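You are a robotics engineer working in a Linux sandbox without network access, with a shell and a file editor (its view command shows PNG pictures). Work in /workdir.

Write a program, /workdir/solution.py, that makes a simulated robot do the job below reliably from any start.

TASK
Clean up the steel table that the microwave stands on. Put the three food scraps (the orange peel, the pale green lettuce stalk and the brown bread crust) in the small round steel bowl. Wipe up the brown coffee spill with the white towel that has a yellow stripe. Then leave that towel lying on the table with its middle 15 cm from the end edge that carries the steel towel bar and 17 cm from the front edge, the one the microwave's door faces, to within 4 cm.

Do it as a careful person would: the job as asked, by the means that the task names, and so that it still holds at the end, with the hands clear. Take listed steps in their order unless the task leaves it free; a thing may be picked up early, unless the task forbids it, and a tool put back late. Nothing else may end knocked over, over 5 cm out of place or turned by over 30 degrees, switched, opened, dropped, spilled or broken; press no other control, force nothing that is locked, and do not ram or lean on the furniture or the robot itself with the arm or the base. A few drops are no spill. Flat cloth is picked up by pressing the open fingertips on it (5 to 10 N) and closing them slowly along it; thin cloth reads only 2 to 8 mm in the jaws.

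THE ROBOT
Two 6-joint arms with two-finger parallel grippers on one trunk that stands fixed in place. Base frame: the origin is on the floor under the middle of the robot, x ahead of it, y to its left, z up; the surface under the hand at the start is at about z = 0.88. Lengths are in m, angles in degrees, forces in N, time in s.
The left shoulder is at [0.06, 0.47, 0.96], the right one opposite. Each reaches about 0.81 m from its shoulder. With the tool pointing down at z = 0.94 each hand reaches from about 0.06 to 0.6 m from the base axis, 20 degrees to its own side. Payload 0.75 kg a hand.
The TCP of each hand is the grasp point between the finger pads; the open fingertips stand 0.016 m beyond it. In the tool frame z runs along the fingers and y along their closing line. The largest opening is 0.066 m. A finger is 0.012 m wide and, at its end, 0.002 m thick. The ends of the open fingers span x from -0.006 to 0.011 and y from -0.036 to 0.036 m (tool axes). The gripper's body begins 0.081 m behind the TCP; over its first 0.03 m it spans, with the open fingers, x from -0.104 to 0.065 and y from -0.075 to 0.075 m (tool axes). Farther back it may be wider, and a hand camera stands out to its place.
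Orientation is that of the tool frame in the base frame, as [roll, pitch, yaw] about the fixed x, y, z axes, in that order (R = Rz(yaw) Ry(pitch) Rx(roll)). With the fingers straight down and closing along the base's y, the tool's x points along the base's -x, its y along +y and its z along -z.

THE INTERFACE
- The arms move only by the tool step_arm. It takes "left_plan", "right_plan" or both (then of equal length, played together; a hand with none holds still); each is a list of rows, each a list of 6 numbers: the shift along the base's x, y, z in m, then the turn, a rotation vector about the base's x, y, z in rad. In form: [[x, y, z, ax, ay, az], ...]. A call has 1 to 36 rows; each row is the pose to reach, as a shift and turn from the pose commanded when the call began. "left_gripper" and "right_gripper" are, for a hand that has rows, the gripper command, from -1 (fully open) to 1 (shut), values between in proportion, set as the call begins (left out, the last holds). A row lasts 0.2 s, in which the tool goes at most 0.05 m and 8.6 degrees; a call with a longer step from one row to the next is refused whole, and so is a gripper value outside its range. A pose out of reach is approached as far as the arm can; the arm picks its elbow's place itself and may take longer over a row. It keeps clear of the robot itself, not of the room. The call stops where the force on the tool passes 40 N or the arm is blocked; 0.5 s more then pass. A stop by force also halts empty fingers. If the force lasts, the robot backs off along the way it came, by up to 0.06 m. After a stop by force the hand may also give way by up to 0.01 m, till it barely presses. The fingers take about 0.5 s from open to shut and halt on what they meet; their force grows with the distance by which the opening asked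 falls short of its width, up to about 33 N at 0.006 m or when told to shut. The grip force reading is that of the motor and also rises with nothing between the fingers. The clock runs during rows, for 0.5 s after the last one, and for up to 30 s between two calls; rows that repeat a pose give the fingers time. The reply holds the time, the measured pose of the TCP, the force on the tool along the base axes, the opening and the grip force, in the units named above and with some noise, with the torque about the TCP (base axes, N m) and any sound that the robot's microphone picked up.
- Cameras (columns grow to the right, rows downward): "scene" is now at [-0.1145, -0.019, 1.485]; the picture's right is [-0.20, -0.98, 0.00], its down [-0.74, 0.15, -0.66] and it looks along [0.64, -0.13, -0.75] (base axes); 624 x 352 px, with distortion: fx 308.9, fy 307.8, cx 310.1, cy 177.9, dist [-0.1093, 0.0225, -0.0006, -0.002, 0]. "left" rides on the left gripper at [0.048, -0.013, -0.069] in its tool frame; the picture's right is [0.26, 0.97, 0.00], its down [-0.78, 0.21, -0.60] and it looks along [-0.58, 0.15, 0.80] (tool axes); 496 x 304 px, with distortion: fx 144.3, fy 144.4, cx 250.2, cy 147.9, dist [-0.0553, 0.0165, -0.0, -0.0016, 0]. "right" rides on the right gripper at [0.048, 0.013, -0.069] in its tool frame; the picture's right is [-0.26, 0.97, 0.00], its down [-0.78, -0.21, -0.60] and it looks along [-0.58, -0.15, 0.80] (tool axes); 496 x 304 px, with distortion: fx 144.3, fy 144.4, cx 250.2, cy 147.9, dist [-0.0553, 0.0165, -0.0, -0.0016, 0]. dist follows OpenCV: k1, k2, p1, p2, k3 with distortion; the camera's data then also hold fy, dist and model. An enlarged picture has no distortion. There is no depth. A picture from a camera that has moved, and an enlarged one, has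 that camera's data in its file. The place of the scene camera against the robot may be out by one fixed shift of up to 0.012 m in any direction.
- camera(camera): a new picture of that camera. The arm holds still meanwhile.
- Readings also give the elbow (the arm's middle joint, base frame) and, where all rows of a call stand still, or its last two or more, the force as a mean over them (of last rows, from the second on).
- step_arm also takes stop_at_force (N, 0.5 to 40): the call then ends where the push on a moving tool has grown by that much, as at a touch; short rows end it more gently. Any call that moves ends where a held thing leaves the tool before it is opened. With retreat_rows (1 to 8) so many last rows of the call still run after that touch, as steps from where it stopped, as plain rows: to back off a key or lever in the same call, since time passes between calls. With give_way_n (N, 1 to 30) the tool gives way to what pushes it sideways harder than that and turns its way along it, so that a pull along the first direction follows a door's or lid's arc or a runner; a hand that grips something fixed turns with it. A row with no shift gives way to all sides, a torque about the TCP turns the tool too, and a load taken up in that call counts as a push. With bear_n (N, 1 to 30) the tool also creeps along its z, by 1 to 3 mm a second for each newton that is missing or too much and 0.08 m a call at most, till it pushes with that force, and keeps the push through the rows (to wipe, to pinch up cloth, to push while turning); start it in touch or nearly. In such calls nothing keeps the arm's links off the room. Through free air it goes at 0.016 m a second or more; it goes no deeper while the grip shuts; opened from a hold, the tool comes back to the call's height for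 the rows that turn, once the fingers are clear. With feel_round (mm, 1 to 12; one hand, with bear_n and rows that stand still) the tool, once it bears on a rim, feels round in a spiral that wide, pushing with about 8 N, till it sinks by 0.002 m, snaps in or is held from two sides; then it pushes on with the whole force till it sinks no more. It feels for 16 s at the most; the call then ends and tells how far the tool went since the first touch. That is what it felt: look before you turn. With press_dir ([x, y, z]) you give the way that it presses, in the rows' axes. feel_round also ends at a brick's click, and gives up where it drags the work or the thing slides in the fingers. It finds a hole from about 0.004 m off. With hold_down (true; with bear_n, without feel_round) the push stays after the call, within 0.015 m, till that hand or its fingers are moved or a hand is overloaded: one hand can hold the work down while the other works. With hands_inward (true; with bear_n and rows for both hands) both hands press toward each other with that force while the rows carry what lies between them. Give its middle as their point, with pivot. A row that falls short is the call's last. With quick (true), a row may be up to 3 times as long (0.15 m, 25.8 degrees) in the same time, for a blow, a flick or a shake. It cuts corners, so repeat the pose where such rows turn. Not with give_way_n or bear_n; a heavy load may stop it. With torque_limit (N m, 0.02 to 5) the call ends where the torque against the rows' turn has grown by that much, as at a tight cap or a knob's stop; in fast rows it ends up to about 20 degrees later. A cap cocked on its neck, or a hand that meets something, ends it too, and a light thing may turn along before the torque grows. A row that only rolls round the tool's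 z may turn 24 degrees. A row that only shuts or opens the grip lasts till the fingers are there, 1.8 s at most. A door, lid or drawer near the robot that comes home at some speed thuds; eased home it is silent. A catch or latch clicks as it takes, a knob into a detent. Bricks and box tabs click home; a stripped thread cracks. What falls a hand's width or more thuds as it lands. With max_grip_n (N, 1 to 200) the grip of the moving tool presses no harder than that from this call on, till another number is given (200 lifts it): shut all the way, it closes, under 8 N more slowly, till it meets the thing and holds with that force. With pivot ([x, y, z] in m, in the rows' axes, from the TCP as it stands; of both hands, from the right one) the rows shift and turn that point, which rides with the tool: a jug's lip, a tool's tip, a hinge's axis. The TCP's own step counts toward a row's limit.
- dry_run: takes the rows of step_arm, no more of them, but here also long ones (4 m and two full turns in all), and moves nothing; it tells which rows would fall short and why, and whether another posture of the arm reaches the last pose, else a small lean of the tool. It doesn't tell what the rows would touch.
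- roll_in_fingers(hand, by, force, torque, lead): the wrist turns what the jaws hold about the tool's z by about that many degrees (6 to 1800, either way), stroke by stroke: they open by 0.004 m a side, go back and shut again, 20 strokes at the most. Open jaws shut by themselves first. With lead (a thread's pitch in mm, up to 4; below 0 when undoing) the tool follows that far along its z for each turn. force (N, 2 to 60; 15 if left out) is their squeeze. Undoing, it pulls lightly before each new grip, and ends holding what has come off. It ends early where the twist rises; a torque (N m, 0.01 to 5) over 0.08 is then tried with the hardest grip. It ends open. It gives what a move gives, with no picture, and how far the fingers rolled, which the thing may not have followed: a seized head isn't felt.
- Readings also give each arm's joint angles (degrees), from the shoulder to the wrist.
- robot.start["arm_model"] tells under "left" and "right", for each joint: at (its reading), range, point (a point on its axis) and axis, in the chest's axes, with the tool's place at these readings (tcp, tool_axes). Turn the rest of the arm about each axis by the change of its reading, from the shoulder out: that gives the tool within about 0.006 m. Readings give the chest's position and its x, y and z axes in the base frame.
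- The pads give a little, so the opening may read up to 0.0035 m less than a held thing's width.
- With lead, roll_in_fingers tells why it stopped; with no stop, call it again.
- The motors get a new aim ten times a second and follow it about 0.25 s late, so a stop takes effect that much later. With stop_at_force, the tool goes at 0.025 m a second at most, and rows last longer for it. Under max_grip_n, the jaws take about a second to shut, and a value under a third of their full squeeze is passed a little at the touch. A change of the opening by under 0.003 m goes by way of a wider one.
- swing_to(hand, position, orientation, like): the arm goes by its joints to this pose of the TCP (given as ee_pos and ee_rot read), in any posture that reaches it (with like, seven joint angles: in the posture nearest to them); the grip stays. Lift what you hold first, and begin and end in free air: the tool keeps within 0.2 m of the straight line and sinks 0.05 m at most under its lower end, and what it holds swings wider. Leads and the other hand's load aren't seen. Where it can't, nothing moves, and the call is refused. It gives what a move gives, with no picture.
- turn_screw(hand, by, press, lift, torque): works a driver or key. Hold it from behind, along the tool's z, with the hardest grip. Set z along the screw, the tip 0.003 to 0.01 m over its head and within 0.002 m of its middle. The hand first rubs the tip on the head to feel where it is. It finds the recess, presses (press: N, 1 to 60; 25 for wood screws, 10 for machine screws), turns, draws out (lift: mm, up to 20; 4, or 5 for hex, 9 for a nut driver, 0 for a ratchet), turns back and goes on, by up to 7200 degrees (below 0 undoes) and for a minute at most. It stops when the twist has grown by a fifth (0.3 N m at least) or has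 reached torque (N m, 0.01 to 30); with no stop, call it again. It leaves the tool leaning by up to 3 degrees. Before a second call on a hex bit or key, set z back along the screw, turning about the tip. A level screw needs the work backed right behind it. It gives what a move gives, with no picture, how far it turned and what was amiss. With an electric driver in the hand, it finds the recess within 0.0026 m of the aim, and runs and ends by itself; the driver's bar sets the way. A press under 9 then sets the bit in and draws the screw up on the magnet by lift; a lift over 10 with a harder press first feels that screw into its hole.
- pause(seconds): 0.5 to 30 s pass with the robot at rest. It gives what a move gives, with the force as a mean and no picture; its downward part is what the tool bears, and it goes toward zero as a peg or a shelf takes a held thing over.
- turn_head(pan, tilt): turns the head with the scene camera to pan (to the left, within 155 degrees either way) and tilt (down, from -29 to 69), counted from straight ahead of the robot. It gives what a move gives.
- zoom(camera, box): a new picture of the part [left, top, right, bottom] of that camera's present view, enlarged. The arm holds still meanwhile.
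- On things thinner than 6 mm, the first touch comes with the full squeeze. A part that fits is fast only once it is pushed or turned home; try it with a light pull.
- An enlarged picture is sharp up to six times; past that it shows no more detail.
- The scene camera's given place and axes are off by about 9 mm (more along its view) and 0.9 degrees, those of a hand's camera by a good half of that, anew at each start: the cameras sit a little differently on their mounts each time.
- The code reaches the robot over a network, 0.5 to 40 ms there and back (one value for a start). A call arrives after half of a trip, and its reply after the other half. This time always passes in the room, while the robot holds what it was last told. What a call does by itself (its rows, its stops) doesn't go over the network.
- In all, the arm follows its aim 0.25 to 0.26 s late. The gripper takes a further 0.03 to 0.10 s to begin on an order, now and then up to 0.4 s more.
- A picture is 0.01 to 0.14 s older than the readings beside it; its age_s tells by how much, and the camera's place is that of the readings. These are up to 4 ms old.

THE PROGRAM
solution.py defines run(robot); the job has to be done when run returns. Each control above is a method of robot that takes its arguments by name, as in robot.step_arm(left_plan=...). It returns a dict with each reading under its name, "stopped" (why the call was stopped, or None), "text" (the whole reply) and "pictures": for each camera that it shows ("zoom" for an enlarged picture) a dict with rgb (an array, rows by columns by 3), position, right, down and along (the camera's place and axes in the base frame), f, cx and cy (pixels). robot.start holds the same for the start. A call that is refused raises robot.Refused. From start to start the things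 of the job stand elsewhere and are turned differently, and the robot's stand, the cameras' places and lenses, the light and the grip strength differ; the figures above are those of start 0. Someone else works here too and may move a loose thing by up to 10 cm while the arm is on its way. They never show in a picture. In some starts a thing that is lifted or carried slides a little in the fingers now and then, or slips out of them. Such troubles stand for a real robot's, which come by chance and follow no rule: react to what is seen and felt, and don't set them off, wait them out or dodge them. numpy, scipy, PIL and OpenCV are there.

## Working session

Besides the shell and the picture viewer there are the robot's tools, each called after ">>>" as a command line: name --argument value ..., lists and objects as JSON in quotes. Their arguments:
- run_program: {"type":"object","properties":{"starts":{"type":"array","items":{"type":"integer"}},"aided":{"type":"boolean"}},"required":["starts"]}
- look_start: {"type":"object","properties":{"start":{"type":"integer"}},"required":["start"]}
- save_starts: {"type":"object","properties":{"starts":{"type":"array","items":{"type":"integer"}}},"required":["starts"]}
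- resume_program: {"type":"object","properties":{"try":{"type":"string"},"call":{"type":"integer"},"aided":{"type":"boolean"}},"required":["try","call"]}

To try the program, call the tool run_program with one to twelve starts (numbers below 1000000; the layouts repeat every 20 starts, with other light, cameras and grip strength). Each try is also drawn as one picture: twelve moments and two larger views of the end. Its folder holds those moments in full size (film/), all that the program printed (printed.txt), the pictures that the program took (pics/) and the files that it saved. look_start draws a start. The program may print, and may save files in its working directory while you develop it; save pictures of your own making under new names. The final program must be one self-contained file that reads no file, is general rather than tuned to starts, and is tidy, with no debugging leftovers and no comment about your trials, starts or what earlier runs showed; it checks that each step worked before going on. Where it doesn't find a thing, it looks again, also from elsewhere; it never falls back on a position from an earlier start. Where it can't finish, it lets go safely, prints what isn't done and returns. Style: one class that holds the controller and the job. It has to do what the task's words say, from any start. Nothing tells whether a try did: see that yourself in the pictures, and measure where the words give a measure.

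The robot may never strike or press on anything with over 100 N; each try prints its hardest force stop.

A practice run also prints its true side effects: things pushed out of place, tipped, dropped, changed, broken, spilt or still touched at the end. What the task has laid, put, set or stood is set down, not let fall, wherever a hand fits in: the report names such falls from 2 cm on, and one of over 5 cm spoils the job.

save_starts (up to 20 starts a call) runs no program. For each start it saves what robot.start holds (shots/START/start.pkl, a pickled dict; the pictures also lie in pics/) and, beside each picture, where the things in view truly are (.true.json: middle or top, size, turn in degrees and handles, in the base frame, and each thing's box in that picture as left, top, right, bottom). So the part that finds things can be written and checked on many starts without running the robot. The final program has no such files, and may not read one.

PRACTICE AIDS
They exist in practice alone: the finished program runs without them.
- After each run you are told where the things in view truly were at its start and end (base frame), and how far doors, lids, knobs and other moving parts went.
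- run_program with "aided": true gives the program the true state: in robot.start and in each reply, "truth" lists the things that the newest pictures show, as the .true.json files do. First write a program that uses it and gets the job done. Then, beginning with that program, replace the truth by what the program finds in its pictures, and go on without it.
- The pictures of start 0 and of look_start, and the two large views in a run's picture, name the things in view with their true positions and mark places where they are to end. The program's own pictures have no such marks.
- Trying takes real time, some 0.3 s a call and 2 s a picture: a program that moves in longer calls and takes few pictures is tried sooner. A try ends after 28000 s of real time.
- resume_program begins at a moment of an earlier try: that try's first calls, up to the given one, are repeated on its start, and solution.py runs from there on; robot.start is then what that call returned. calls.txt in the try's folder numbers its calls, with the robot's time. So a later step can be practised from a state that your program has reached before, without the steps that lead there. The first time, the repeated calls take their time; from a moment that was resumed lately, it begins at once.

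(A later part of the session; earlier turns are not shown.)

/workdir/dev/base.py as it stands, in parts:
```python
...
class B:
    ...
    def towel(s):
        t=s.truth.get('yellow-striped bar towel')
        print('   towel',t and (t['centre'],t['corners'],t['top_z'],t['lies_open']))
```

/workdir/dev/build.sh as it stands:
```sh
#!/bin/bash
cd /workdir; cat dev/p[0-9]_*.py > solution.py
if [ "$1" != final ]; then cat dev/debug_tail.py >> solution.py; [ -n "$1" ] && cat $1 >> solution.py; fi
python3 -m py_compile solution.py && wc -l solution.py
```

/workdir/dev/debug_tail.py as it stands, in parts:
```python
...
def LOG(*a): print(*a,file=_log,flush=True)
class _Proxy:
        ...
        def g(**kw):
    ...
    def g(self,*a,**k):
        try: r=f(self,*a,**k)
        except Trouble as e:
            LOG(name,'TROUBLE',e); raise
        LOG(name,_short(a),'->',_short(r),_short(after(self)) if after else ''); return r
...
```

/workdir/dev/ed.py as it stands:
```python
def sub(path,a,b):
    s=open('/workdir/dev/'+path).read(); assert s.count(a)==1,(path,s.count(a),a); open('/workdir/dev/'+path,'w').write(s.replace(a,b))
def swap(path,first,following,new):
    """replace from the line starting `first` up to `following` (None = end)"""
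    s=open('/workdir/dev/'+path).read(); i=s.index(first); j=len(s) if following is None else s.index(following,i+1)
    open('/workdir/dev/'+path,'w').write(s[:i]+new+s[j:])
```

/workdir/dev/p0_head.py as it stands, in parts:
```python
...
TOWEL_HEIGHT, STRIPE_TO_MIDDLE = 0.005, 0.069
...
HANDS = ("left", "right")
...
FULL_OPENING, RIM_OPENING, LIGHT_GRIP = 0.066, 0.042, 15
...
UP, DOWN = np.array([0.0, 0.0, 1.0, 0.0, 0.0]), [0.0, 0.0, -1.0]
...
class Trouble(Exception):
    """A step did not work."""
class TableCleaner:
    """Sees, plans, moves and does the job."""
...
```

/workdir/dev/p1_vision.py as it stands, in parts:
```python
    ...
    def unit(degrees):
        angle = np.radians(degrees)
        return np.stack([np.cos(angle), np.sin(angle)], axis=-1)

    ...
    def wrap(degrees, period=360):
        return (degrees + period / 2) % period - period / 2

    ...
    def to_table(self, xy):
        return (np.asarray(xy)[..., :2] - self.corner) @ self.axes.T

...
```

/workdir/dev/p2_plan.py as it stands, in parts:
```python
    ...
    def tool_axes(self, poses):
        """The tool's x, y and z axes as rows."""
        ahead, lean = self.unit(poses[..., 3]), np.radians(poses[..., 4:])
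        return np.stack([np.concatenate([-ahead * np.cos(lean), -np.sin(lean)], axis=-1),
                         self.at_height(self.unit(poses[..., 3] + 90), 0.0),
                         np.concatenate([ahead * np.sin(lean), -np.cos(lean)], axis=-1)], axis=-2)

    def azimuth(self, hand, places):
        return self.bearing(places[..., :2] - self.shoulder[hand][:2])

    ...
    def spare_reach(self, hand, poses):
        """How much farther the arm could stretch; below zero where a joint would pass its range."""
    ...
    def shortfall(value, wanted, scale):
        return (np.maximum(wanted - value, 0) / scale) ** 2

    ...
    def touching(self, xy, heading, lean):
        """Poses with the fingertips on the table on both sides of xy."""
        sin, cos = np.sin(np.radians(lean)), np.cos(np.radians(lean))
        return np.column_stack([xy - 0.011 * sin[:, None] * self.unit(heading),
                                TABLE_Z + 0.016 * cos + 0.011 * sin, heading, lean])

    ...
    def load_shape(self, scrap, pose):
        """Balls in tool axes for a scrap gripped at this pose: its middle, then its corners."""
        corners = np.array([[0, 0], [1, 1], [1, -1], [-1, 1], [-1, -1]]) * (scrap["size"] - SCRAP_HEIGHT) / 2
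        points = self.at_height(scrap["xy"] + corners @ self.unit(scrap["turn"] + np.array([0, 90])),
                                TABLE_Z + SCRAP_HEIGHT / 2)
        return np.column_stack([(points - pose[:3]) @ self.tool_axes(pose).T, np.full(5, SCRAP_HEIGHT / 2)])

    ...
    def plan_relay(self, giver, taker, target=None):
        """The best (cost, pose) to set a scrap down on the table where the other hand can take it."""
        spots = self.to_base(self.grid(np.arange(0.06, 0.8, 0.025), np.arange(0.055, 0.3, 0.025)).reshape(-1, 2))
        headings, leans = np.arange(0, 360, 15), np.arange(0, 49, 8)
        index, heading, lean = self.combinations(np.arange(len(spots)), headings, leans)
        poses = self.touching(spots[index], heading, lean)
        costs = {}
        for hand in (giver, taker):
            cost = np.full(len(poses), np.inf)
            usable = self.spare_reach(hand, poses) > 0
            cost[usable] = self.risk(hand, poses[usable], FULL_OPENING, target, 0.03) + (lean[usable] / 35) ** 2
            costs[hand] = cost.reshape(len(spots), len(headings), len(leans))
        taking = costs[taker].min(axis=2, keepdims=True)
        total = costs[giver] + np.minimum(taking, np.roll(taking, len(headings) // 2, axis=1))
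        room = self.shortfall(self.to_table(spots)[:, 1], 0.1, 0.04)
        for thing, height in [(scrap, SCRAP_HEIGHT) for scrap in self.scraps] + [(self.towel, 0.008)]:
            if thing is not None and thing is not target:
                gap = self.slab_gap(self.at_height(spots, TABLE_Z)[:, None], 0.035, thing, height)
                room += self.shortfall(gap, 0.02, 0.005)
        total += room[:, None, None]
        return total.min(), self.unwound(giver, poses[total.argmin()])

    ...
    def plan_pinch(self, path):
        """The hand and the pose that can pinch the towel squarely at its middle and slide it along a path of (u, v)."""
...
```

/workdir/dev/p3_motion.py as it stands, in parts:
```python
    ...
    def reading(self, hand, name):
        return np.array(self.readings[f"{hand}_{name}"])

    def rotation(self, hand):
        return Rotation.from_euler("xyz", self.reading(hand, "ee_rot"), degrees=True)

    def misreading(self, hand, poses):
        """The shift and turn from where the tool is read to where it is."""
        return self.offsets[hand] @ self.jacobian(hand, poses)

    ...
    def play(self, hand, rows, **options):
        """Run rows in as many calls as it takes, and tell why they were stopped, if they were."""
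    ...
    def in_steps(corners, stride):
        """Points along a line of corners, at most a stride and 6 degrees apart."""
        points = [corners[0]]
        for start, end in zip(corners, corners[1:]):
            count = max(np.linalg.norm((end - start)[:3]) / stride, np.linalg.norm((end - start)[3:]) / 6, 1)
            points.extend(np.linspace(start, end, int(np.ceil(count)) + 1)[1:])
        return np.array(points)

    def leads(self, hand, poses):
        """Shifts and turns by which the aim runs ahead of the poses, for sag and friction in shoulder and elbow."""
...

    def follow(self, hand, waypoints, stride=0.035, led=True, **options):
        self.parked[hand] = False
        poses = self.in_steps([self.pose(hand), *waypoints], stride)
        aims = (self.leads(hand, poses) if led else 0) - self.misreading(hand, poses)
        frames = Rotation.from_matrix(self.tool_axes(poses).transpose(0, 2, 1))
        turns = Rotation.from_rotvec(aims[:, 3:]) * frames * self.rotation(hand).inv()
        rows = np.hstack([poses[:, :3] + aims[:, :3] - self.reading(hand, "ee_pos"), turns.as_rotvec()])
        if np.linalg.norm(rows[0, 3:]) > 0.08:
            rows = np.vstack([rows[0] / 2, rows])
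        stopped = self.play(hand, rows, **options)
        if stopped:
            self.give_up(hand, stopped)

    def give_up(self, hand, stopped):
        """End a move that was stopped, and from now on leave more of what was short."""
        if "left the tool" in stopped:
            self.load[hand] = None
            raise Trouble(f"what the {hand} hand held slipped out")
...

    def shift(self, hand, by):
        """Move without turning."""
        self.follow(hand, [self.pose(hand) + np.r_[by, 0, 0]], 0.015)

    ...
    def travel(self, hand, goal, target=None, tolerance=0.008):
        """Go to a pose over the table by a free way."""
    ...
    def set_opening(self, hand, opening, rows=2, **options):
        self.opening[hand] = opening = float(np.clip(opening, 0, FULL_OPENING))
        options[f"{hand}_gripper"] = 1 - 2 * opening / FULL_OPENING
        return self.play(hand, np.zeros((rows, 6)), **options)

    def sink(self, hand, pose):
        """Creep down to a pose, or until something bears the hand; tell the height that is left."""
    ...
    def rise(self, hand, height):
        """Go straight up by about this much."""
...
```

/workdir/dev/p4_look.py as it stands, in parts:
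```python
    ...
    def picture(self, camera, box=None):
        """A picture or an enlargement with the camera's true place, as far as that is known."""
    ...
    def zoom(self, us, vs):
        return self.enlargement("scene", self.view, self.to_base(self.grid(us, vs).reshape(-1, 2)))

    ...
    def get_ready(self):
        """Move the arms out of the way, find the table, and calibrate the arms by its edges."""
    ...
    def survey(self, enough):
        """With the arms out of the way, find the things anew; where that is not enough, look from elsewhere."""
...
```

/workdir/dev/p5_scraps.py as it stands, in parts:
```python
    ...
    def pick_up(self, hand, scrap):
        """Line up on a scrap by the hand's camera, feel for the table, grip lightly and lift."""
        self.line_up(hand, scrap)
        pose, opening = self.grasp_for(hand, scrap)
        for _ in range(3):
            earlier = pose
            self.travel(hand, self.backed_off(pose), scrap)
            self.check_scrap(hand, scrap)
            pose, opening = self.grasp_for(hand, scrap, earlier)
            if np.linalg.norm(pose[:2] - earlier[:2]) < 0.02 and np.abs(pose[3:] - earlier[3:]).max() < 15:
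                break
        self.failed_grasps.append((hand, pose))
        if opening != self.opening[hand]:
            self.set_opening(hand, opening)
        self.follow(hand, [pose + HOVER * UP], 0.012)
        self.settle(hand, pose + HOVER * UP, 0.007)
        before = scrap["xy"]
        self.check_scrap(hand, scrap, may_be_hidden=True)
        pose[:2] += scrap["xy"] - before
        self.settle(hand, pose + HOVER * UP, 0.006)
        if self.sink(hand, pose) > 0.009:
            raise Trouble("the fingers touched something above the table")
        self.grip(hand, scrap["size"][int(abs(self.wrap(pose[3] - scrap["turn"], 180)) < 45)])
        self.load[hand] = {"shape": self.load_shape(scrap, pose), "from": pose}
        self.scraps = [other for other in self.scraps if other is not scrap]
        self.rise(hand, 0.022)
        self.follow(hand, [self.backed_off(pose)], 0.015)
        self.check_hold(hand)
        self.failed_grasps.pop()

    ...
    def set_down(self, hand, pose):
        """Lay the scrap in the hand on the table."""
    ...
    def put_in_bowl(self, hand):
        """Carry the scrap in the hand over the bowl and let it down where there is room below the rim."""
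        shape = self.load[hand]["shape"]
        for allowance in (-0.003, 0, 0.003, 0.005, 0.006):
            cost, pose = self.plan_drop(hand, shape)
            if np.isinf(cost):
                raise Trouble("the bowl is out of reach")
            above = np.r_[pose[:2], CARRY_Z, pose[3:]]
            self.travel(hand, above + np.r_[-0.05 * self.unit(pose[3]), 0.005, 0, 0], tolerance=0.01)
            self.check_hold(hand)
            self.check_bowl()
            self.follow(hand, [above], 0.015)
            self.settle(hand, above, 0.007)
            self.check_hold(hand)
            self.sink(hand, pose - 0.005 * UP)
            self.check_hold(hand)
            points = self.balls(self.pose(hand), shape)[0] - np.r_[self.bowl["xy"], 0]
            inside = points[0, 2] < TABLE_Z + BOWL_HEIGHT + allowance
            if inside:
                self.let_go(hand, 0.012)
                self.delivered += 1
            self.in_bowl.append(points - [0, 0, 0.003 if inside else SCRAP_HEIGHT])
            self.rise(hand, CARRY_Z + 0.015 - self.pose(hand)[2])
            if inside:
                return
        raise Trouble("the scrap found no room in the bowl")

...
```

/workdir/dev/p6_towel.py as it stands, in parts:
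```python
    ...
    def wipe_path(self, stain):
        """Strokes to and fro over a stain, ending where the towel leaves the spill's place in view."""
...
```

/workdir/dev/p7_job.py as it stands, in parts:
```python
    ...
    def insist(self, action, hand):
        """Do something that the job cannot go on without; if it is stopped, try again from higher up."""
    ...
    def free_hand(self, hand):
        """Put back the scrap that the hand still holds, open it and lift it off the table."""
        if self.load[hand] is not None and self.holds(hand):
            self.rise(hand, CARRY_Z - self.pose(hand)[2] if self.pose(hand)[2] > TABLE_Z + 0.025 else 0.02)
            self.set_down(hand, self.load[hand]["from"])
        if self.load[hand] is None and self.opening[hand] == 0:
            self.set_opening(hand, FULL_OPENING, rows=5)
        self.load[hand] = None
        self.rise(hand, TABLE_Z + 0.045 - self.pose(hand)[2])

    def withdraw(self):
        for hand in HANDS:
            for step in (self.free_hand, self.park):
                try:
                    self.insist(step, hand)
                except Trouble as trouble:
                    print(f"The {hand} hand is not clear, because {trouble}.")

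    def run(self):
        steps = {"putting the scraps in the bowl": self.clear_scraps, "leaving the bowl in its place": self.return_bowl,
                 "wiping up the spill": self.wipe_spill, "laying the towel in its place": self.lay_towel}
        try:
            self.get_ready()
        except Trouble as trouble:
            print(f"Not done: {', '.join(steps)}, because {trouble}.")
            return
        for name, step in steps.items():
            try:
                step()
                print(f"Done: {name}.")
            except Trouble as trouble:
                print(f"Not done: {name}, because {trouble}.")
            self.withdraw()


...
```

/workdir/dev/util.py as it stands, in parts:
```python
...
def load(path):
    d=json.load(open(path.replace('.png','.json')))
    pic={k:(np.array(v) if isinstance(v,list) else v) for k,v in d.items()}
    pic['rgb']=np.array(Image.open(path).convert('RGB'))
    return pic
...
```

```bash
cd /workdir && cat dev/x_pinch.py | head -40; cat dev/pinches.sh; grep -nE "^pinch_towel|^plan_pinch|'bear_n': (8|10), 'right_gripper': (-1.0|1.0)|^sink \['right', \[0.3[2-4]..., -0.3" runs/030_start508/log.txt | cut -c1-170; grep "^calibrate" runs/030_start508/log.txt | sed -E 's/.*-> None//' | sed -n '3p;6p;10p;14p;20p'
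```

```text
def run(robot):
    t=_time.time(); p=_Proxy(robot); c=TableCleaner(p)
    for h in HANDS: c.park(h)
    c.locate_table(); c.survey(lambda: c.towel)
    hand,pose0=c.plan_pinch(c.wipe_path(c.spill)); out=[]
    c.set_opening(hand,FULL_OPENING,max_grip_n=200)
    xy=np.array([t['centre'][:2] for t in robot.camera(camera='scene')['truth'] if 'towel' in t['name']][0])
    sq=pose0[3]-c.wrap(pose0[3]-c.towel['turn'],90); az=c.azimuth(hand,xy)
    c.travel(hand,np.r_[xy,0.96,sq,0],c.towel,0.012)
    V=[(0,0,8,4),(0,0,8,0),(16,0,5.5,4),(16,15,8,4),(16,0,8,4),(16,0,8,0),(0,0,12,4),(28,0,8,4),(0,15,8,4)]
    for lean,off,force,steps in V:
        name=f'L{lean} off{off} {force}N st{steps}'; LOG('VARIANT',name)
        pose=c.touching(xy[None],np.array([sq+off*np.sign(az-sq)]),np.array([float(lean)]))[0]+TOWEL_HEIGHT*UP
        try:
            c.follow(hand,[pose+0.025*UP],0.02); c.shift(hand,[0,0,-0.02],led=False)
        except Trouble as e: print(name,e); continue
        f0=c.reading(hand,'contact_force')[2]; g=[]
        c.set_opening(hand,FULL_OPENING,rows=12,bear_n=force,press_dir=DOWN)
        z1=c.pose(hand)[2]-pose[2]; f1=c.reading(hand,'contact_force')[2]
        if steps:
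            for o in np.linspace(FULL_OPENING,0,steps+1)[1:]:
                c.set_opening(hand,o,rows=3,bear_n=force,press_dir=DOWN); g.append(float(c.reading(hand,'grip_force')))
        else:
            c.set_opening(hand,0,rows=8,bear_n=force,press_dir=DOWN,max_grip_n=7); c.set_opening(hand,0,rows=2,bear_n=force,press_dir=DOWN,max_grip_n=200)
        c.picture(hand)
        print(f"{name}: F {f0}>{f1} z {z1*1e3:.1f}>{(c.pose(hand)[2]-pose[2])*1e3:.1f} w {c.reading(hand,'grip_width')*1e3:.1f} g {g}")
        c.set_opening(hand,FULL_OPENING,rows=4); c.rise(hand,0.025)
    print('real',round(_time.time()-t),'sim',c.readings['t'])
#!/bin/bash
for r in "$@"; do echo == $r
awk '/^plan_pinch/{print substr($0,index($0,"->"),80)} /^check_towel T/{print "   ",$0} /bear_n.: 5.5/{k++; if(k%6==1||k%6==0){s=$0; sub(/.*\} /,"",s); print "   ",$1,s}} /truth.*yellow/{match($0,/yellow., \[[^]]*\]/); t=substr($0,RSTART+9,RLENGTH-9)} /^survey/{if(p)print "    towel truth",t} /^plan_pinch/{p=1}' /workdir/runs/$r/log.txt; done
288:plan_pinch ['arr(18, 2)'] -> ['right', [0.3412, -0.3859, 0.9034, -1.8683, 16.0]] 
315:  #154 t229.1 r n10 d[0. 0. 0.] {'bear_n': 8, 'right_gripper': -1.0} [0.3413, -0.3907, 0.9017] [-177.9, 18.2, -176.9] F [-0.2, 0.3, 13.8] w 0.0659 0.0  
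319:  #158 t237.2 r n3 d[0. 0. 0.] {'bear_n': 8, 'right_gripper': 1.0} [0.3439, -0.3897, 0.9019] [-178.0, 19.1, -177.0] F [4.1, 3.9, 13.6] w 0.0 25.1  
320:  #159 t238.3 r n3 d[0. 0. 0.] {'bear_n': 8, 'right_gripper': 1.0} [0.3439, -0.3897, 0.9019] [-178.0, 19.1, -177.1] F [5.0, 3.1, 13.5] w 0.0 26.2  
321:pinch_towel TROUBLE the towel is not between the fingers
359:plan_pinch ['arr(18, 2)'] -> ['right', [0.3387, -0.3851, 0.9034, -0.4019, 16.0]] 
387:  #192 t281.8 r n10 d[0. 0. 0.] {'bear_n': 10, 'right_gripper': -1.0} [0.3404, -0.3893, 0.9025] [-176.6, 18.7, -175.5] F [-2.7, -1.4, 18.7] w 0.0659 0.1  
391:  #196 t288.8 r n3 d[0. 0. 0.] {'bear_n': 10, 'right_gripper': 1.0} [0.3424, -0.3876, 0.902] [-176.6, 19.3, -175.0] F [-1.7, 1.0, 13.4] w 0.0 25.2  
392:  #197 t289.9 r n3 d[0. 0. 0.] {'bear_n': 10, 'right_gripper': 1.0} [0.3424, -0.3876, 0.902] [-176.6, 19.3, -175.0] F [-1.0, 1.2, 20.6] w 0.0 24.7  
393:pinch_towel TROUBLE the towel is not between the fingers
431:plan_pinch ['arr(18, 2)'] -> ['right', [0.3353, -0.3862, 0.9034, -0.5622, 16.0]] 
458:  #229 t332.4 r n10 d[0. 0. 0.] {'bear_n': 10, 'right_gripper': -1.0} [0.3365, -0.3901, 0.9017] [-179.4, 18.9, -175.9] F [-0.7, 0.3, 18.9] w 0.0659 0.0  
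462:  #233 t338.3 r n3 d[0. 0. 0.] {'bear_n': 10, 'right_gripper': 1.0} [0.3377, -0.3911, 0.9007] [-179.6, 19.2, -176.1] F [-6.0, -1.9, 15.8] w 0.0 22.6  
463:  #234 t339.4 r n3 d[0. 0. 0.] {'bear_n': 10, 'right_gripper': 1.0} [0.3378, -0.3911, 0.9006] [-179.6, 19.2, -176.1] F [-4.3, -2.0, 19.6] w 0.0 23.6  
464:pinch_towel TROUBLE the towel is not between the fingers
502:plan_pinch ['arr(18, 2)'] -> ['right', [0.3335, -0.3874, 0.9034, 3.9273, 16.0]] 
530:  #267 t383.1 r n10 d[0. 0. 0.] {'bear_n': 10, 'right_gripper': -1.0} [0.3353, -0.3906, 0.9035] [-174.8, 18.9, -171.0] F [-4.0, -1.2, 21.0] w 0.0655 0.0  
534:  #271 t388.5 r n3 d[0. 0. 0.] {'bear_n': 10, 'right_gripper': 1.0} [0.3361, -0.3892, 0.9022] [-174.5, 19.1, -170.4] F [-0.3, 1.2, 18.2] w 0.0 25.6  
535:  #272 t389.6 r n3 d[0. 0. 0.] {'bear_n': 10, 'right_gripper': 1.0} [0.3361, -0.3892, 0.9022] [-174.4, 19.1, -170.3] F [0.4, 1.3, 16.4] w 0.0 25.8  
536:pinch_towel TROUBLE the towel is not between the fingers
574:plan_pinch ['arr(18, 2)'] -> ['right', [0.3319, -0.3876, 0.9034, 6.4414, 16.0]] 
601:  #304 t432.1 r n10 d[0. 0. 0.] {'bear_n': 10, 'right_gripper': -1.0} [0.333, -0.3916, 0.9021] [179.9, 18.5, -169.1] F [0.6, 2.1, 20.4] w 0.0659 0.1  
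605:  #308 t443.1 r n3 d[0. 0. 0.] {'bear_n': 10, 'right_gripper': 1.0} [0.3343, -0.3901, 0.9007] [179.4, 19.2, -169.9] F [1.4, 2.5, 21.3] w 0.0022 7.8  
606:  #309 t444.2 r n3 d[0. 0. 0.] {'bear_n': 10, 'right_gripper': 1.0} [0.3343, -0.3901, 0.9007] [179.4, 19.2, -169.9] F [0.5, -1.1, 13.6] w 0.0022 7.4  
607:pinch_towel ['right'] -> None 
671:plan_pinch [[[0.142, 0.168]]] -> ['right', [0.3428, -0.3396, 0.9034, -4.9432, 16.0]] 
699:  #355 t530.2 r n10 d[0. 0. 0.] {'bear_n': 10, 'right_gripper': -1.0} [0.3447, -0.3438, 0.9031] [178.8, 19.0, 179.0] F [2.0, 4.5, 18.6] w 0.0659 0.0  
703:  #359 t540.2 r n3 d[0. 0. 0.] {'bear_n': 10, 'right_gripper': 1.0} [0.3453, -0.3433, 0.9012] [178.1, 19.4, 178.3] F [-1.7, -0.8, 18.8] w 0.007 4.8  
704:  #360 t541.4 r n3 d[0. 0. 0.] {'bear_n': 10, 'right_gripper': 1.0} [0.3453, -0.3433, 0.9012] [178.1, 19.4, 178.3] F [-1.7, -1.0, 14.9] w 0.007 4.8  
705:pinch_towel ['right'] -> None 
762:plan_pinch [[[0.142, 0.168]]] -> ['right', [0.3945, -0.3261, 0.9034, 63.9068, 16.0]] 
785:  #397 t587.3 r n10 d[0. 0. 0.] {'bear_n': 10, 'right_gripper': -1.0} [0.3942, -0.3292, 0.9016] [178.4, 15.6, -112.0] F [-2.8, -2.5, 14.1] w 0.0655 0.0  
789:  #401 t593.2 r n3 d[0. 0. 0.] {'bear_n': 10, 'right_gripper': 1.0} [0.399, -0.3251, 0.9] [179.7, 16.9, -112.3] F [3.6, 1.0, 15.3] w 0.0033 33.3  
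790:  #402 t594.4 r n3 d[0. 0. 0.] {'bear_n': 10, 'right_gripper': 1.0} [0.3989, -0.3252, 0.9001] [179.7, 16.9, -112.3] F [4.4, 1.3, 14.8] w 0.0033 32.8  
791:pinch_towel ['right'] -> None 
 {'left': [0.1, -4.7, 1.5, -2.5], 'right': [-0.2, 1.3, -1.2, 3.6]}
 {'left': [0.1, -4.7, 1.5, -2.5], 'right': [-0.2, 1.3, -0.9, 3.7]}
 {'left': [0.1, -4.7, 1.5, -2.5], 'right': [0.2, 1.3, -1.1, 4.1]}
 {'left': [0.1, -4.7, 1.5, -2.5], 'right': [0.2, 1.2, -1.3, 4.0]}
 {'left': [0.1, -4.7, 1.5, -2.5], 'right': [0.1, 1.1, -1.3, 3.9]}
```

```bash
cd /workdir && python3 - <<'E'
import cv2,numpy as np,re
d='runs/030_start508/'; L=open(d+'log.txt').read().split('\n')
z=[int(l.split()[0][1:]) for l in L if re.match(r"  #\d+ zoom \{'camera': 'scene'",l)]
first=None; pick=[]
for i,l in enumerate(L):
    if l.startswith('release_towel'):
        for m in L[i:]:
            if re.match(r"  #\d+ zoom \{'camera': 'scene'",m): pick.append(int(m.split()[0][1:])); break
ims=[cv2.resize(cv2.imread(f'{d}c{n:03d}_zoom.png'),(500,330)) for n in pick]
for im,f in zip(ims,pick): cv2.putText(im,str(f),(5,20),0,0.7,(255,0,255),2)
while len(ims)%3: ims.append(ims[0]*0)
cv2.imwrite('/tmp/v.png',np.vstack([np.hstack(ims[i:i+3]) for i in range(0,len(ims),3)]))
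E
```

```text
(no output)
```

View /tmp/v.png

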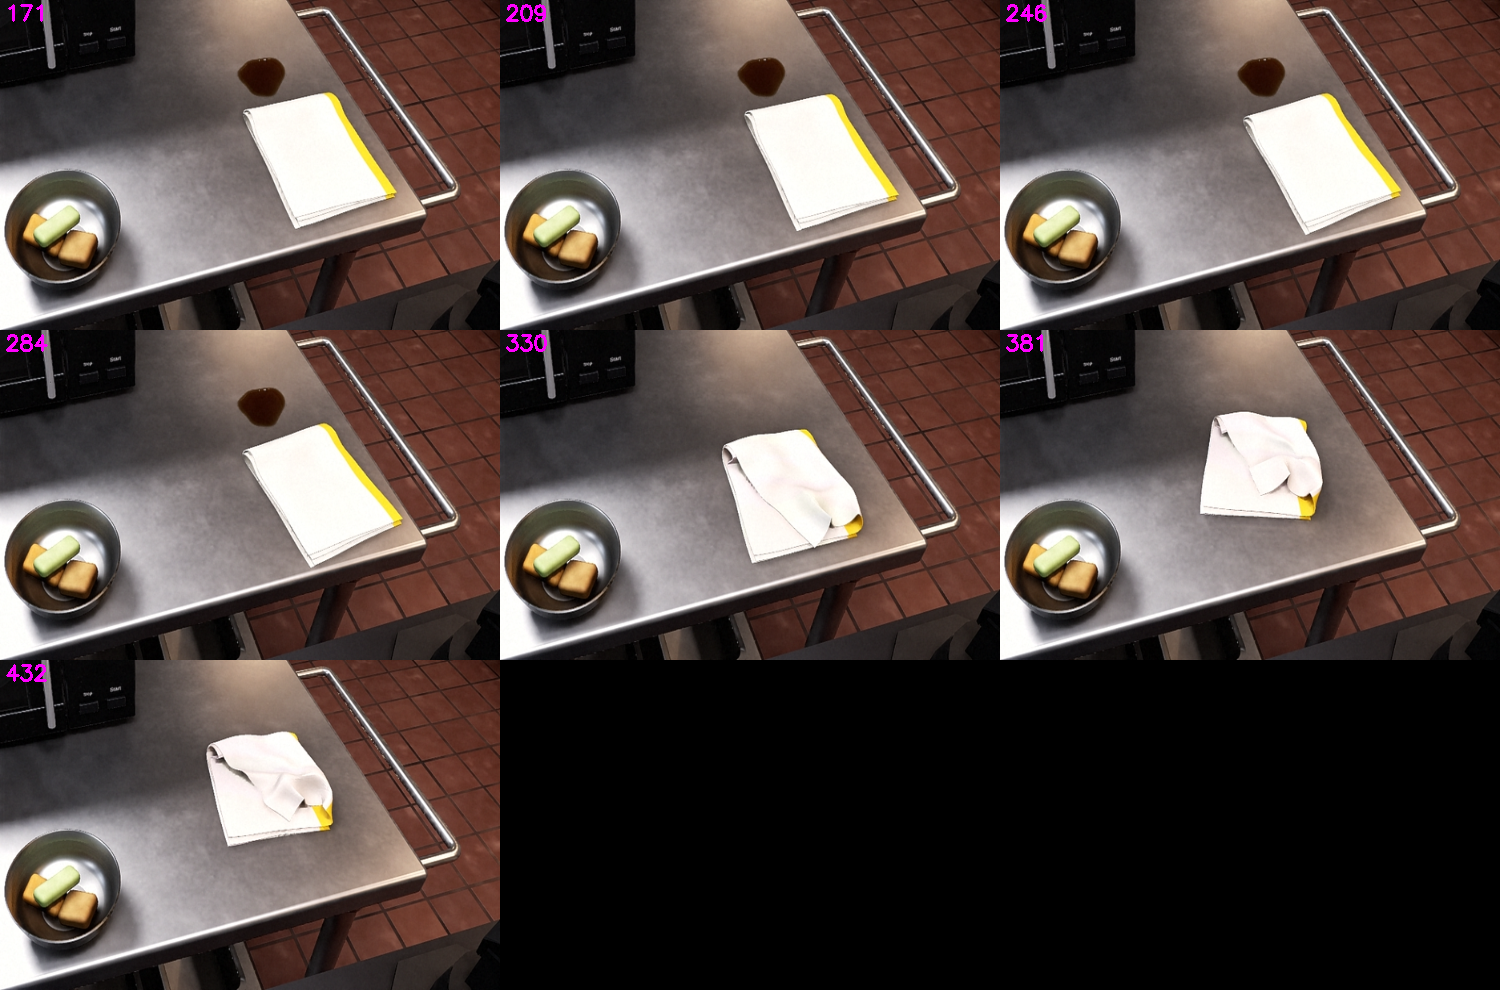

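```bash
cd /workdir && python3 - <<'E'
import sys; sys.path.insert(0,'dev')
from ed import *
swap('p3_motion.py','    def follow(self','    def shift(self','''    def rows_for(self, hand, poses, led):
        aims = (self.leads(hand, poses) if led else 0) - self.misreading(hand, poses)
        frames = Rotation.from_matrix(self.tool_axes(poses).transpose(0, 2, 1))
        turns = Rotation.from_rotvec(aims[:, 3:]) * frames * self.rotation(hand).inv()
        rows = np.hstack([poses[:, :3] + aims[:, :3] - self.reading(hand, "ee_pos"), turns.as_rotvec()])
        return np.vstack([rows[0] / 2, rows]) if np.linalg.norm(rows[0, 3:]) > 0.08 else rows

    def follow(self, hand, waypoints, stride=0.035, led=True, **options):
        """Move along waypoints, and go on more slowly where only the joints' friction has stopped the arm."""
        self.parked[hand] = False
        for slowdown in (1, 2, 2, 3, 3):
            poses = self.in_steps([self.pose(hand), *waypoints], stride / slowdown)
            stopped = self.play(hand, self.rows_for(hand, poses, led), **options)
            if not stopped:
                return
            self.check_stop(hand, stopped)
            waypoints = poses[np.linalg.norm((poses - self.pose(hand))[:, :3], axis=1).argmin() + 1:]
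            if not len(waypoints):
                return
        raise Trouble(f"the {hand} hand is stopped again and again")

    def check_stop(self, hand, stopped):
        """Give up a move that was stopped, unless in free air a stretched arm's friction has read as a push."""
        if "left the tool" in stopped:
            self.load[hand] = None
            raise Trouble(f"what the {hand} hand held slipped out")
        if self.microwave is not None:
            spare, gaps = self.spare_reach(hand, self.pose(hand)), self.gaps(hand, self.pose(hand), self.opening[hand])
            self.wanted_reach = np.clip(spare + 0.015, self.wanted_reach, 0.07) if spare < 0.09 else self.wanted_reach
            if "force" in stopped and spare < 0.09 and min(gaps["furniture"] - 0.015, gaps["table"], gaps["bowl"]) > 0:
                return
            if gaps["furniture"] < self.wanted_room:
                self.wanted_room += 0.01
        raise Trouble(f"the {hand} hand was stopped ({stopped})")

''')
sub('p3_motion.py','''            if stopped:
                self.give_up(hand, stopped)
            idle = idle + len(rows) if (pose - self.pose(hand))[2] - error[2] < 0.0012 else 0
''','''            if stopped:
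                self.check_stop(hand, stopped)
            elif (pose - self.pose(hand))[2] - error[2] < 0.0012:
                idle += len(rows)
            else:
                idle = 0
''')
sub('p3_motion.py','''            self.wanted_reach = np.clip(spare + 0.015, self.wanted_reach, 0.07) if spare < 0.09 else self.wanted_reach
            if "force" in stopped and spare < 0.09 and min(gaps["furniture"] - 0.015, gaps["table"], gaps["bowl"]) > 0:
                return
''','''            if spare < 0.09:
                self.wanted_reach = min(self.wanted_reach + 0.005, 0.07)
                if "force" in stopped and min(gaps["furniture"] - 0.015, gaps["table"], gaps["bowl"]) > 0:
                    return
''')
sub('p5_scraps.py','''self.load[hand] = {"shape": self.load_shape(scrap, pose), "from": pose}''','''self.load[hand] = self.load_shape(scrap, pose)''')
sub('p5_scraps.py','''        shape = self.load[hand]["shape"]
''','''        shape = self.load[hand]
''')
sub('p7_job.py','''self.set_down(hand, self.load[hand]["from"])''','''self.set_down(hand, self.plan_relay(hand, hand)[1])''')
sub('p7_job.py','Put back the scrap that the hand still holds, open it','Set down the scrap that the hand still holds, open it')
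swap('p7_job.py','    def withdraw(self):','    def run(self):','''    def withdraw(self):
        for hand in HANDS:
            try:
                self.insist(self.free_hand, hand)
                self.insist(self.park, hand)
            except Trouble as trouble:
                print(f"The {hand} hand is not clear, because {trouble}.")

''')
sub('p7_job.py','''            try:
                step()
''','''            try:
                if any(load is not None for load in self.load.values()):
                    raise Trouble("a hand still holds a scrap")
                step()
''')
sub('p2_plan.py','''        total += room[:, None, None]
''','''        if self.spill is not None:
            gap = np.linalg.norm(self.to_table(spots)[:, None] - self.spill, axis=-1).min(axis=1)
            room += self.shortfall(gap, 0.08, 0.01)
        total += room[:, None, None]
''')
sub('p2_plan.py','on the table where the other hand can take it."""','on the table where the taker can pick it up."""')
E
cat > dev/x_pinch2.py <<'E'

def run(robot):
    t=_time.time(); p=_Proxy(robot); c=TableCleaner(p)
    c.get_ready(); c.survey(lambda: c.towel)
    hand,pose0=c.plan_pinch(c.wipe_path(c.spill)); out=[]
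    c.set_opening(hand,FULL_OPENING,max_grip_n=200)
    def where(): return np.array([t['centre'][:2] for t in robot.zoom(camera='scene',box=[300,130,520,290])['truth'] if 'towel' in t['name']][0])
    xy=c.towel['xy']; sq=pose0[3]-c.wrap(pose0[3]-c.towel['turn'],90); az=c.azimuth(hand,xy)
    c.travel(hand,np.r_[xy,0.96,sq,16],c.towel,0.012)
    V=VARIANTS
    for lean,off,force,mode in V:
        name=f'L{lean} off{off} {force}N {mode}'; LOG('VARIANT',name)
        pose=c.touching(xy[None],np.array([sq+off*np.sign(az-sq)]),np.array([float(lean)]))[0]+TOWEL_HEIGHT*UP
        try:
            c.follow(hand,[pose+0.02*UP],0.02); c.sink(hand,pose)
        except Trouble as e: print(name,e); continue
        kw=dict(bear_n=force,press_dir=DOWN)
        c.set_opening(hand,FULL_OPENING,rows=10,**kw,**({'give_way_n':3} if mode=='give' else {}))
        z1=c.pose(hand)[2]-pose[2]; f1=c.reading(hand,'contact_force')[2]; tq=c.reading(hand,'ft_torque')[:2]@c.unit(pose[3]); g=[]
        if mode=='slow':
            c.set_opening(hand,0,rows=10,max_grip_n=7,**kw); c.set_opening(hand,0,rows=3,max_grip_n=200,**kw)
        else:
            for o in {'fine':np.r_[np.linspace(0.058,0,9),0],'once':(0,0)}.get(mode,(0.05,0.033,0.016,0,0)):
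                c.set_opening(hand,o,rows=3,**kw); g.append(round(float(c.reading(hand,'grip_force'))))
        c.picture(hand)
        print(f"{name}: F {f1} T {tq:.2f} z {z1*1e3:.1f}>{(c.pose(hand)[2]-pose[2])*1e3:.1f} w {c.reading(hand,'grip_width')*1e3:.1f}")
        c.set_opening(hand,FULL_OPENING,rows=4); c.rise(hand,0.03)
    print('real',round(_time.time()-t),'sim',c.readings['t'])
VARIANTS=[(16,0,8,'std'),(16,0,5,'std'),(16,0,14,'std'),(16,0,8,'once'),(16,0,8,'slow'),(16,0,8,'fine'),(16,0,8,'give'),(4,0,8,'std'),(28,0,8,'std'),(16,20,8,'std'),(16,45,8,'std'),(16,90,8,'std')]
E
dev/build.sh dev/x_pinch2.py; grep -n "give_up\|\"from\"\|\"shape\"" dev/p[0-9]_*.py
```

```text
1569 solution.py
```

>>> run_program --starts '[508,308]' --aided true

```text
start 508: the program ran to its end; ended at 372 s after 241 calls; force stops 0; side effects: none; picture: runs/031_start508/film.png
truly, at the start (base frame, m): orange peel middle [0.404, -0.235, 0.887], turned -167.0 degrees; soup bowl middle [0.304, -0.04, 0.906], turned -156.0 degrees; lettuce stalk middle [0.309, -0.296, 0.888], turned -7.0 degrees; bread crust middle [0.482, -0.102, 0.889], turned -34.0 degrees; yellow-striped bar towel middle [0.348, -0.397, 0.884], its own corners [[0.26, -0.323, 0.881], [0.259, -0.33, 0.883], [0.265, -0.33, 0.884], [0.271, -0.326, 0.885]], 26% lying open; oil bottle lid middle [0.43, 0.53, 1.083], turned -90.0 degrees; hot sauce bottle lid middle [0.5, 0.43, 1.083], turned -90.0 degrees; oil bottle middle [0.43, 0.53, 0.984], turned -90.0 degrees; hot sauce bottle middle [0.5, 0.43, 0.984], turned -90.0 degrees; dip cup middle [0.37, 0.7, 0.898], turned -90.0 degrees; microwave time dial middle [0.563, -0.138, 1.037], turned to 0.0 degrees (shut 0.0, open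 330.0); microwave start button middle [0.572, -0.16, 0.929], slid to -0.0 (shut 0.0, open 0.002); dip cup middle [0.37, 0.8, 0.898], turned -90.0 degrees; microwave stop button middle [0.572, -0.116, 0.929], slid to -0.0 (shut 0.0, open 0.002); microwave door middle [0.588, 0.106, 1.031], turned to 0.0 degrees (shut 0.0, open 100.0)
truly, at the end (base frame, m): orange peel middle [0.404, -0.235, 0.887], turned -167.0 degrees; soup bowl middle [0.304, -0.04, 0.906], turned -156.0 degrees; lettuce stalk middle [0.309, -0.296, 0.888], turned -7.0 degrees; bread crust middle [0.482, -0.102, 0.889], turned -34.0 degrees; yellow-striped bar towel middle [0.316, -0.413, 0.884], its own corners [[0.22, -0.371, 0.881], [0.22, -0.365, 0.882], [0.227, -0.356, 0.884], [0.243, -0.331, 0.881]], 29% lying open; oil bottle lid middle [0.43, 0.53, 1.083], turned -90.0 degrees; microwave start button middle [0.572, -0.16, 0.929], slid to -0.0 (shut 0.0, open 0.002); dip cup middle [0.37, 0.7, 0.898], turned -90.0 degrees; microwave time dial middle [0.563, -0.138, 1.037], turned to 0.0 degrees (shut 0.0, open 330.0); oil bottle middle [0.43, 0.53, 0.984], turned -90.0 degrees; microwave stop button middle [0.572, -0.116, 0.929], slid to -0.0 (shut 0.0, open 0.002); dip cup middle [0.37, 0.9, 0.898], turned -90.0 degrees; hot sauce bottle lid middle [0.5, 0.43, 1.083], turned -90.0 degrees
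truly, parts that move: microwave time dial turns from 0 (shut) to 330 (open) degrees: 0 at the start, 0 to 0 on the way, 0 at the end; microwave start button slides from 0 (shut) to 2 (open) mm: -0 at the start, -0 to -0 on the way, -0 at the end; microwave stop button slides from 0 (shut) to 2 (open) mm: -0 at the start, -0 to -0 on the way, -0 at the end; microwave door turns from 0 (shut) to 100 (open) degrees: 0 at the start, 0 to 0 on the way, 0 at the end
L16 off0 8N std: F 15.2 T 0.08 z -1.4>-1.5 w 8.1
L16 off0 5N std: F 11.6 T -0.04 z -0.9>-1.3 w 10.4
L16 off0 14N std: F 21.9 T 0.05 z -1.3>-1.7 w 9.6
L16 off0 8N once: F 12.8 T 0.01 z -1.0>-1.1 w 2.2
L16 off0 8N slow: F 13.0 T 0.05 z -0.6>-1.1 w 3.3
L16 off0 8N fine: F 13.8 T 0.16 z -0.8>-1.4 w 2.2
L16 off0 8N give: F 17.0 T -0.03 z -0.6>-1.1 w 2.2
L4 off0 8N std: F 14.8 T 0.12 z -1.1>-0.7 w 2.2
L28 off0 8N std: F 12.8 T 0.19 z -0.5>-0.5 w 6.3
L16 off20 8N std: F 17.1 T 0.16 z -0.5>-0.3 w 2.6
L16 off45 8N std: F 12.6 T 0.43 z -0.7>-1.0 w 4.4
L16 off90 8N std: F 14.9 T 0.60 z -2.4>-2.8 w 2.2
real 1435 sim 372.2

start 308: the program ran to its end; ended at 385 s after 244 calls; force stops 0; side effects: none; picture: runs/031_start308/film.png
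truly, at the start (base frame, m): orange peel middle [0.404, -0.235, 0.887], turned -167.0 degrees; soup bowl middle [0.304, -0.04, 0.906], turned -156.0 degrees; lettuce stalk middle [0.309, -0.296, 0.888], turned -7.0 degrees; bread crust middle [0.482, -0.102, 0.889], turned -34.0 degrees; yellow-striped bar towel middle [0.348, -0.397, 0.884], its own corners [[0.26, -0.323, 0.881], [0.259, -0.33, 0.883], [0.265, -0.33, 0.884], [0.271, -0.326, 0.885]], 26% lying open; oil bottle lid middle [0.43, 0.53, 1.083], turned -90.0 degrees; hot sauce bottle lid middle [0.5, 0.43, 1.083], turned -90.0 degrees; oil bottle middle [0.43, 0.53, 0.984], turned -90.0 degrees; hot sauce bottle middle [0.5, 0.43, 0.984], turned -90.0 degrees; dip cup middle [0.37, 0.7, 0.898], turned -90.0 degrees; dip cup middle [0.37, 0.8, 0.898], turned -90.0 degrees; microwave door middle [0.588, 0.106, 1.031], turned to 0.0 degrees (shut 0.0, open 100.0); microwave time dial middle [0.563, -0.138, 1.037], turned to 0.0 degrees (shut 0.0, open 330.0); microwave start button middle [0.572, -0.16, 0.929], slid to -0.0 (shut 0.0, open 0.002)
truly, at the end (base frame, m): orange peel middle [0.404, -0.235, 0.887], turned -167.0 degrees; soup bowl middle [0.304, -0.04, 0.906], turned -156.0 degrees; lettuce stalk middle [0.309, -0.296, 0.888], turned -7.0 degrees; bread crust middle [0.482, -0.102, 0.889], turned -34.0 degrees; yellow-striped bar towel middle [0.306, -0.423, 0.885], its own corners [[0.231, -0.342, 0.881], [0.229, -0.347, 0.883], [0.236, -0.343, 0.884], [0.242, -0.338, 0.886]], 28% lying open; oil bottle lid middle [0.43, 0.53, 1.083], turned -90.0 degrees; dip cup middle [0.37, 0.7, 0.898], turned -90.0 degrees; microwave start button middle [0.572, -0.16, 0.929], slid to -0.0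 (shut 0.0, open 0.002); microwave time dial middle [0.563, -0.138, 1.037], turned to 0.0 degrees (shut 0.0, open 330.0); oil bottle middle [0.43, 0.53, 0.984], turned -90.0 degrees; microwave stop button middle [0.572, -0.116, 0.929], slid to -0.0 (shut 0.0, open 0.002); dip cup middle [0.37, 0.9, 0.898], turned -90.0 degrees; hot sauce bottle lid middle [0.5, 0.43, 1.083], turned -90.0 degrees
truly, parts that move: microwave door turns from 0 (shut) to 100 (open) degrees: 0 at the start, 0 to 0 on the way, 0 at the end; microwave time dial turns from 0 (shut) to 330 (open) degrees: 0 at the start, 0 to 0 on the way, 0 at the end; microwave start button slides from 0 (shut) to 2 (open) mm: -0 at the start, -0 to -0 on the way, -0 at the end; microwave stop button slides from 0 (shut) to 2 (open) mm: -0 at the start, -0 to -0 on the way, -0 at the end
L16 off0 8N std: F 17.5 T 0.24 z -1.4>-1.7 w 0.0
L16 off0 5N std: F 11.5 T 0.08 z -1.3>-1.6 w 2.8
L16 off0 14N std: F 20.0 T 0.37 z -2.0>-2.1 w 6.6
L16 off0 8N once: F 15.3 T -0.02 z -1.6>-1.7 w 3.2
L16 off0 8N slow: F 11.8 T 0.25 z -1.6>-1.7 w 4.2
L16 off0 8N fine: F 11.8 T 0.32 z -1.5>-1.8 w 2.4
L16 off0 8N give: F 14.2 T 0.15 z -1.5>-1.7 w 1.8
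L4 off0 8N std: F 16.7 T 0.16 z -1.5>-0.9 w 12.3
L28 off0 8N std: F 14.5 T 0.04 z -2.3>-2.5 w 4.9
L16 off20 8N std: F 11.8 T 0.26 z -1.1>-1.0 w 7.3
L16 off45 8N std: F 16.7 T 0.61 z -0.3>-0.8 w 7.3
L16 off90 8N std: F 15.0 T 0.78 z -1.1>-1.8 w 6.6
real 1430 sim 384.7
```

```bash
cd /workdir && cat > dev/t17.py <<'E'
import sys,re,glob,os,numpy as np
rows=[]
for r in sorted(glob.glob('runs/02[3-9]_start*')+glob.glob('runs/03[02-9]_start*')):
    if not os.path.exists(r+'/log.txt'): continue
    L=open(r+'/log.txt').read().split('\n'); seen=None; first=True
    for i,l in enumerate(L):
        m=re.match(r"find_towel \['pic'\] -> \{'xy': \[([-0-9.]+), ([-0-9.]+)\], 'turn': ([-0-9.]+)",l)
        if m and L[i+1].startswith('check_towel ['): seen=np.array([float(x) for x in m.groups()])
        m=re.match(r"sink \['(\w+)', (\[[^\]]*\])",l)
        if m and seen is not None:
            pose=np.array(eval(m.group(2))); blk=[x for x in L[i+1:i+9] if "_gripper" in x and 'bear_n' in x]
            if len(blk)<6: seen=None; continue
            w=float(re.search(r' w ([-0-9.]+)',blk[5]).group(1)); a=np.radians(seen[2]); A=np.array([[np.cos(a),np.sin(a)],[-np.sin(a),np.cos(a)]])
            tip=pose[:2]+0.011*np.sin(np.radians(pose[4]))*np.array([np.cos(np.radians(pose[3])),np.sin(np.radians(pose[3]))])
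            d=A@(tip-seen[:2])*1e3; skew=(pose[3]-seen[2]+90)%180-90
            if first: rows.append((abs(skew)<45,r[5:],d.round(),round(skew),pose[4],w*1e3))
            first=first and w<0.0015; seen=None
for x in sorted(rows,key=lambda x:(x[0],x[2][0])): print(x[1][:3],x[1][9:],x[2],x[3],x[4],'w%.1f'%x[5],end=' | ')
E
python3 dev/t17.py
```

```text
030 503 [-15.  10.] 89 16.0 w7.0 | 023 3 [-11.  -5.] 89 16.0 w2.4 | 027 210 [-9. -6.] 89 16.0 w6.5 | 028 303 [-8.  6.] 89 16.0 w7.5 | 027 215 [-5. -8.] 89 16.0 w2.3 | 030 507 [-3. -2.] 89 16.0 w1.8 | 023 7 [-2. -6.] 89 16.0 w5.0 | 028 317 [-2. -9.] 90 16.0 w7.3 | 030 510 [-2. -7.] 79 32.0 w7.8 | 030 500 [-1. -6.] 89 16.0 w2.2 | 028 300 [-0. -6.] 89 16.0 w4.9 | 028 307 [-0. -1.] 89 16.0 w2.4 | 028 305 [  1. -10.] 89 16.0 w12.4 | 029 305 [  1. -15.] 89 16.0 w6.2 | 030 505 [ 7. -0.] 89 16.0 w4.6 | 027 213 [14.  9.] 87 16.0 w6.3 | 028 308 [-28.   6.] -1 16.0 w4.9 | 030 511 [-9.  0.] 1 16.0 w6.4 | 028 311 [-8. -3.] 1 16.0 w9.0 | 023 178 [-6. -1.] -1 16.0 w2.7 | 029 419 [-6.  8.] -1 16.0 w8.7 | 029 411 [-5.  1.] 1 16.0 w8.2 | 028 304 [-4.  4.] -1 20.0 w8.8 | 023 158 [-3. -1.] -1 16.0 w7.7 | 028 301 [ -3. -11.] -1 16.0 w2.2 | 029 318 [ -3. -15.] -1 16.0 w7.8 | 027 216 [-2.  2.] -1 16.0 w8.2 | 028 318 [ -2. -15.] -1 16.0 w4.4 | 023 138 [-1. -5.] -1 16.0 w7.7 | 029 301 [-1. -2.] -1 16.0 w7.2 | 030 508 [-1. -5.] -2 16.0 w2.2 | 027 202 [ 0. -2.] -1 16.0 w8.3 | 027 214 [0. 7.] -1 16.0 w8.5 | 030 506 [-0. -2.] -1 16.0 w8.4 | 030 508 [-0. -3.] -1 16.0 w0.0 | 030 508 [-0. -5.] -1 16.0 w0.0 | 030 508 [ 1. -4.] -1 16.0 w0.0 | 030 508 [ 1. -4.] -1 16.0 w0.0 | 028 312 [2. 3.] -1 16.0 w7.5 | 030 501 [2. 1.] -1 16.0 w7.7 | 030 509 [ 2. -1.] -1 16.0 w7.9 | 023 1 [ 3. -4.] -1 16.0 w7.5 | 023 6 [  3. -13.] -1 16.0 w5.6 | 023 12 [ 4. -3.] -1 16.0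 w7.7 | 027 209 [4. 0.] -1 16.0 w8.6 | 027 219 [4. 9.] -1 16.0 w8.5 | 029 308 [  6. -10.] -1 16.0 w0.0 | 029 308 [  6. -10.] -1 16.0 w0.0 | 029 308 [  6. -10.] -1 16.0 w2.4 | 030 502 [ 6. -2.] 0 16.0 w3.2 | 028 306 [ 7. -1.] -1 16.0 w8.6 | 030 504 [15. -0.] -1 16.0 w9.0 | 
```

```bash
cd /workdir && grep -B3 -m1 "#154 " runs/030_start508/log.txt | cut -c1-150; sed -n 152,154p runs/030_start508/calls.txt; cat > dev/x_raw.py <<'E'
import numpy as np
def run(robot):
    D=[0,0,-1.0]
    def go(rows,**k): return robot.step_arm(right_plan=np.array(rows,float).tolist(),**k)
    r=robot.start; p0=np.array(r['right_ee_pos']); d=np.array(VARIANT,float)
    r=go([[0,0,0.02,0,0,0]]*2)
    for k in range(3):
        e=p0+np.r_[d[:2],0.012]-r['right_ee_pos']; t=np.radians(d[2])*(k==0)
        r=go([[*(e*s),0,0,t*s] for s in (0.5,1)])
    for k in range(8):
        if r['right_ee_pos'][2]>p0[2]+0.001: r=go(np.zeros((3,6)),bear_n=3,press_dir=D)
    r=go(np.zeros((10,6)),bear_n=8,press_dir=D); at=(np.array(r['right_ee_pos'])-p0)*1e3
    for o in (0.05,0.033,0.016,0,0): r=go(np.zeros((3,6)),bear_n=8,press_dir=D,right_gripper=1-2*o/0.066)
    print('RESULT',VARIANT,at.round(1),'w',r['right_grip_width'])
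E
(cat dev/x_raw.py; echo "VARIANT=(0.008,0,0)") > solution.py
```

```text
  #152 t225.5 r n3 d[0. 0. 0.] {'bear_n': 3} [0.3393, -0.3915, 0.906] [-177.6, 17.4, -176.7] F [0.9, 1.1, 7.6] w 0.0659 0.0  
  #153 t226.6 r n3 d[0. 0. 0.] {'bear_n': 3} [0.3397, -0.3916, 0.9041] [-177.7, 17.5, -176.7] F [0.3, 0.4, 8.4] w 0.0659 0.0  
sink ['right', [0.3412, -0.3859, 0.9034, -1.8683, 16.0]] -> 0.0014 
  #154 t229.1 r n10 d[0. 0. 0.] {'bear_n': 8, 'right_gripper': -1.0} [0.3413, -0.3907, 0.9017] [-177.9, 18.2, -176.9] F [-0.2, 0.3, 13.8] w 0.0659 0.0
152 225.5 s step_arm
153 226.6 s step_arm
154 229.1 s step_arm
```

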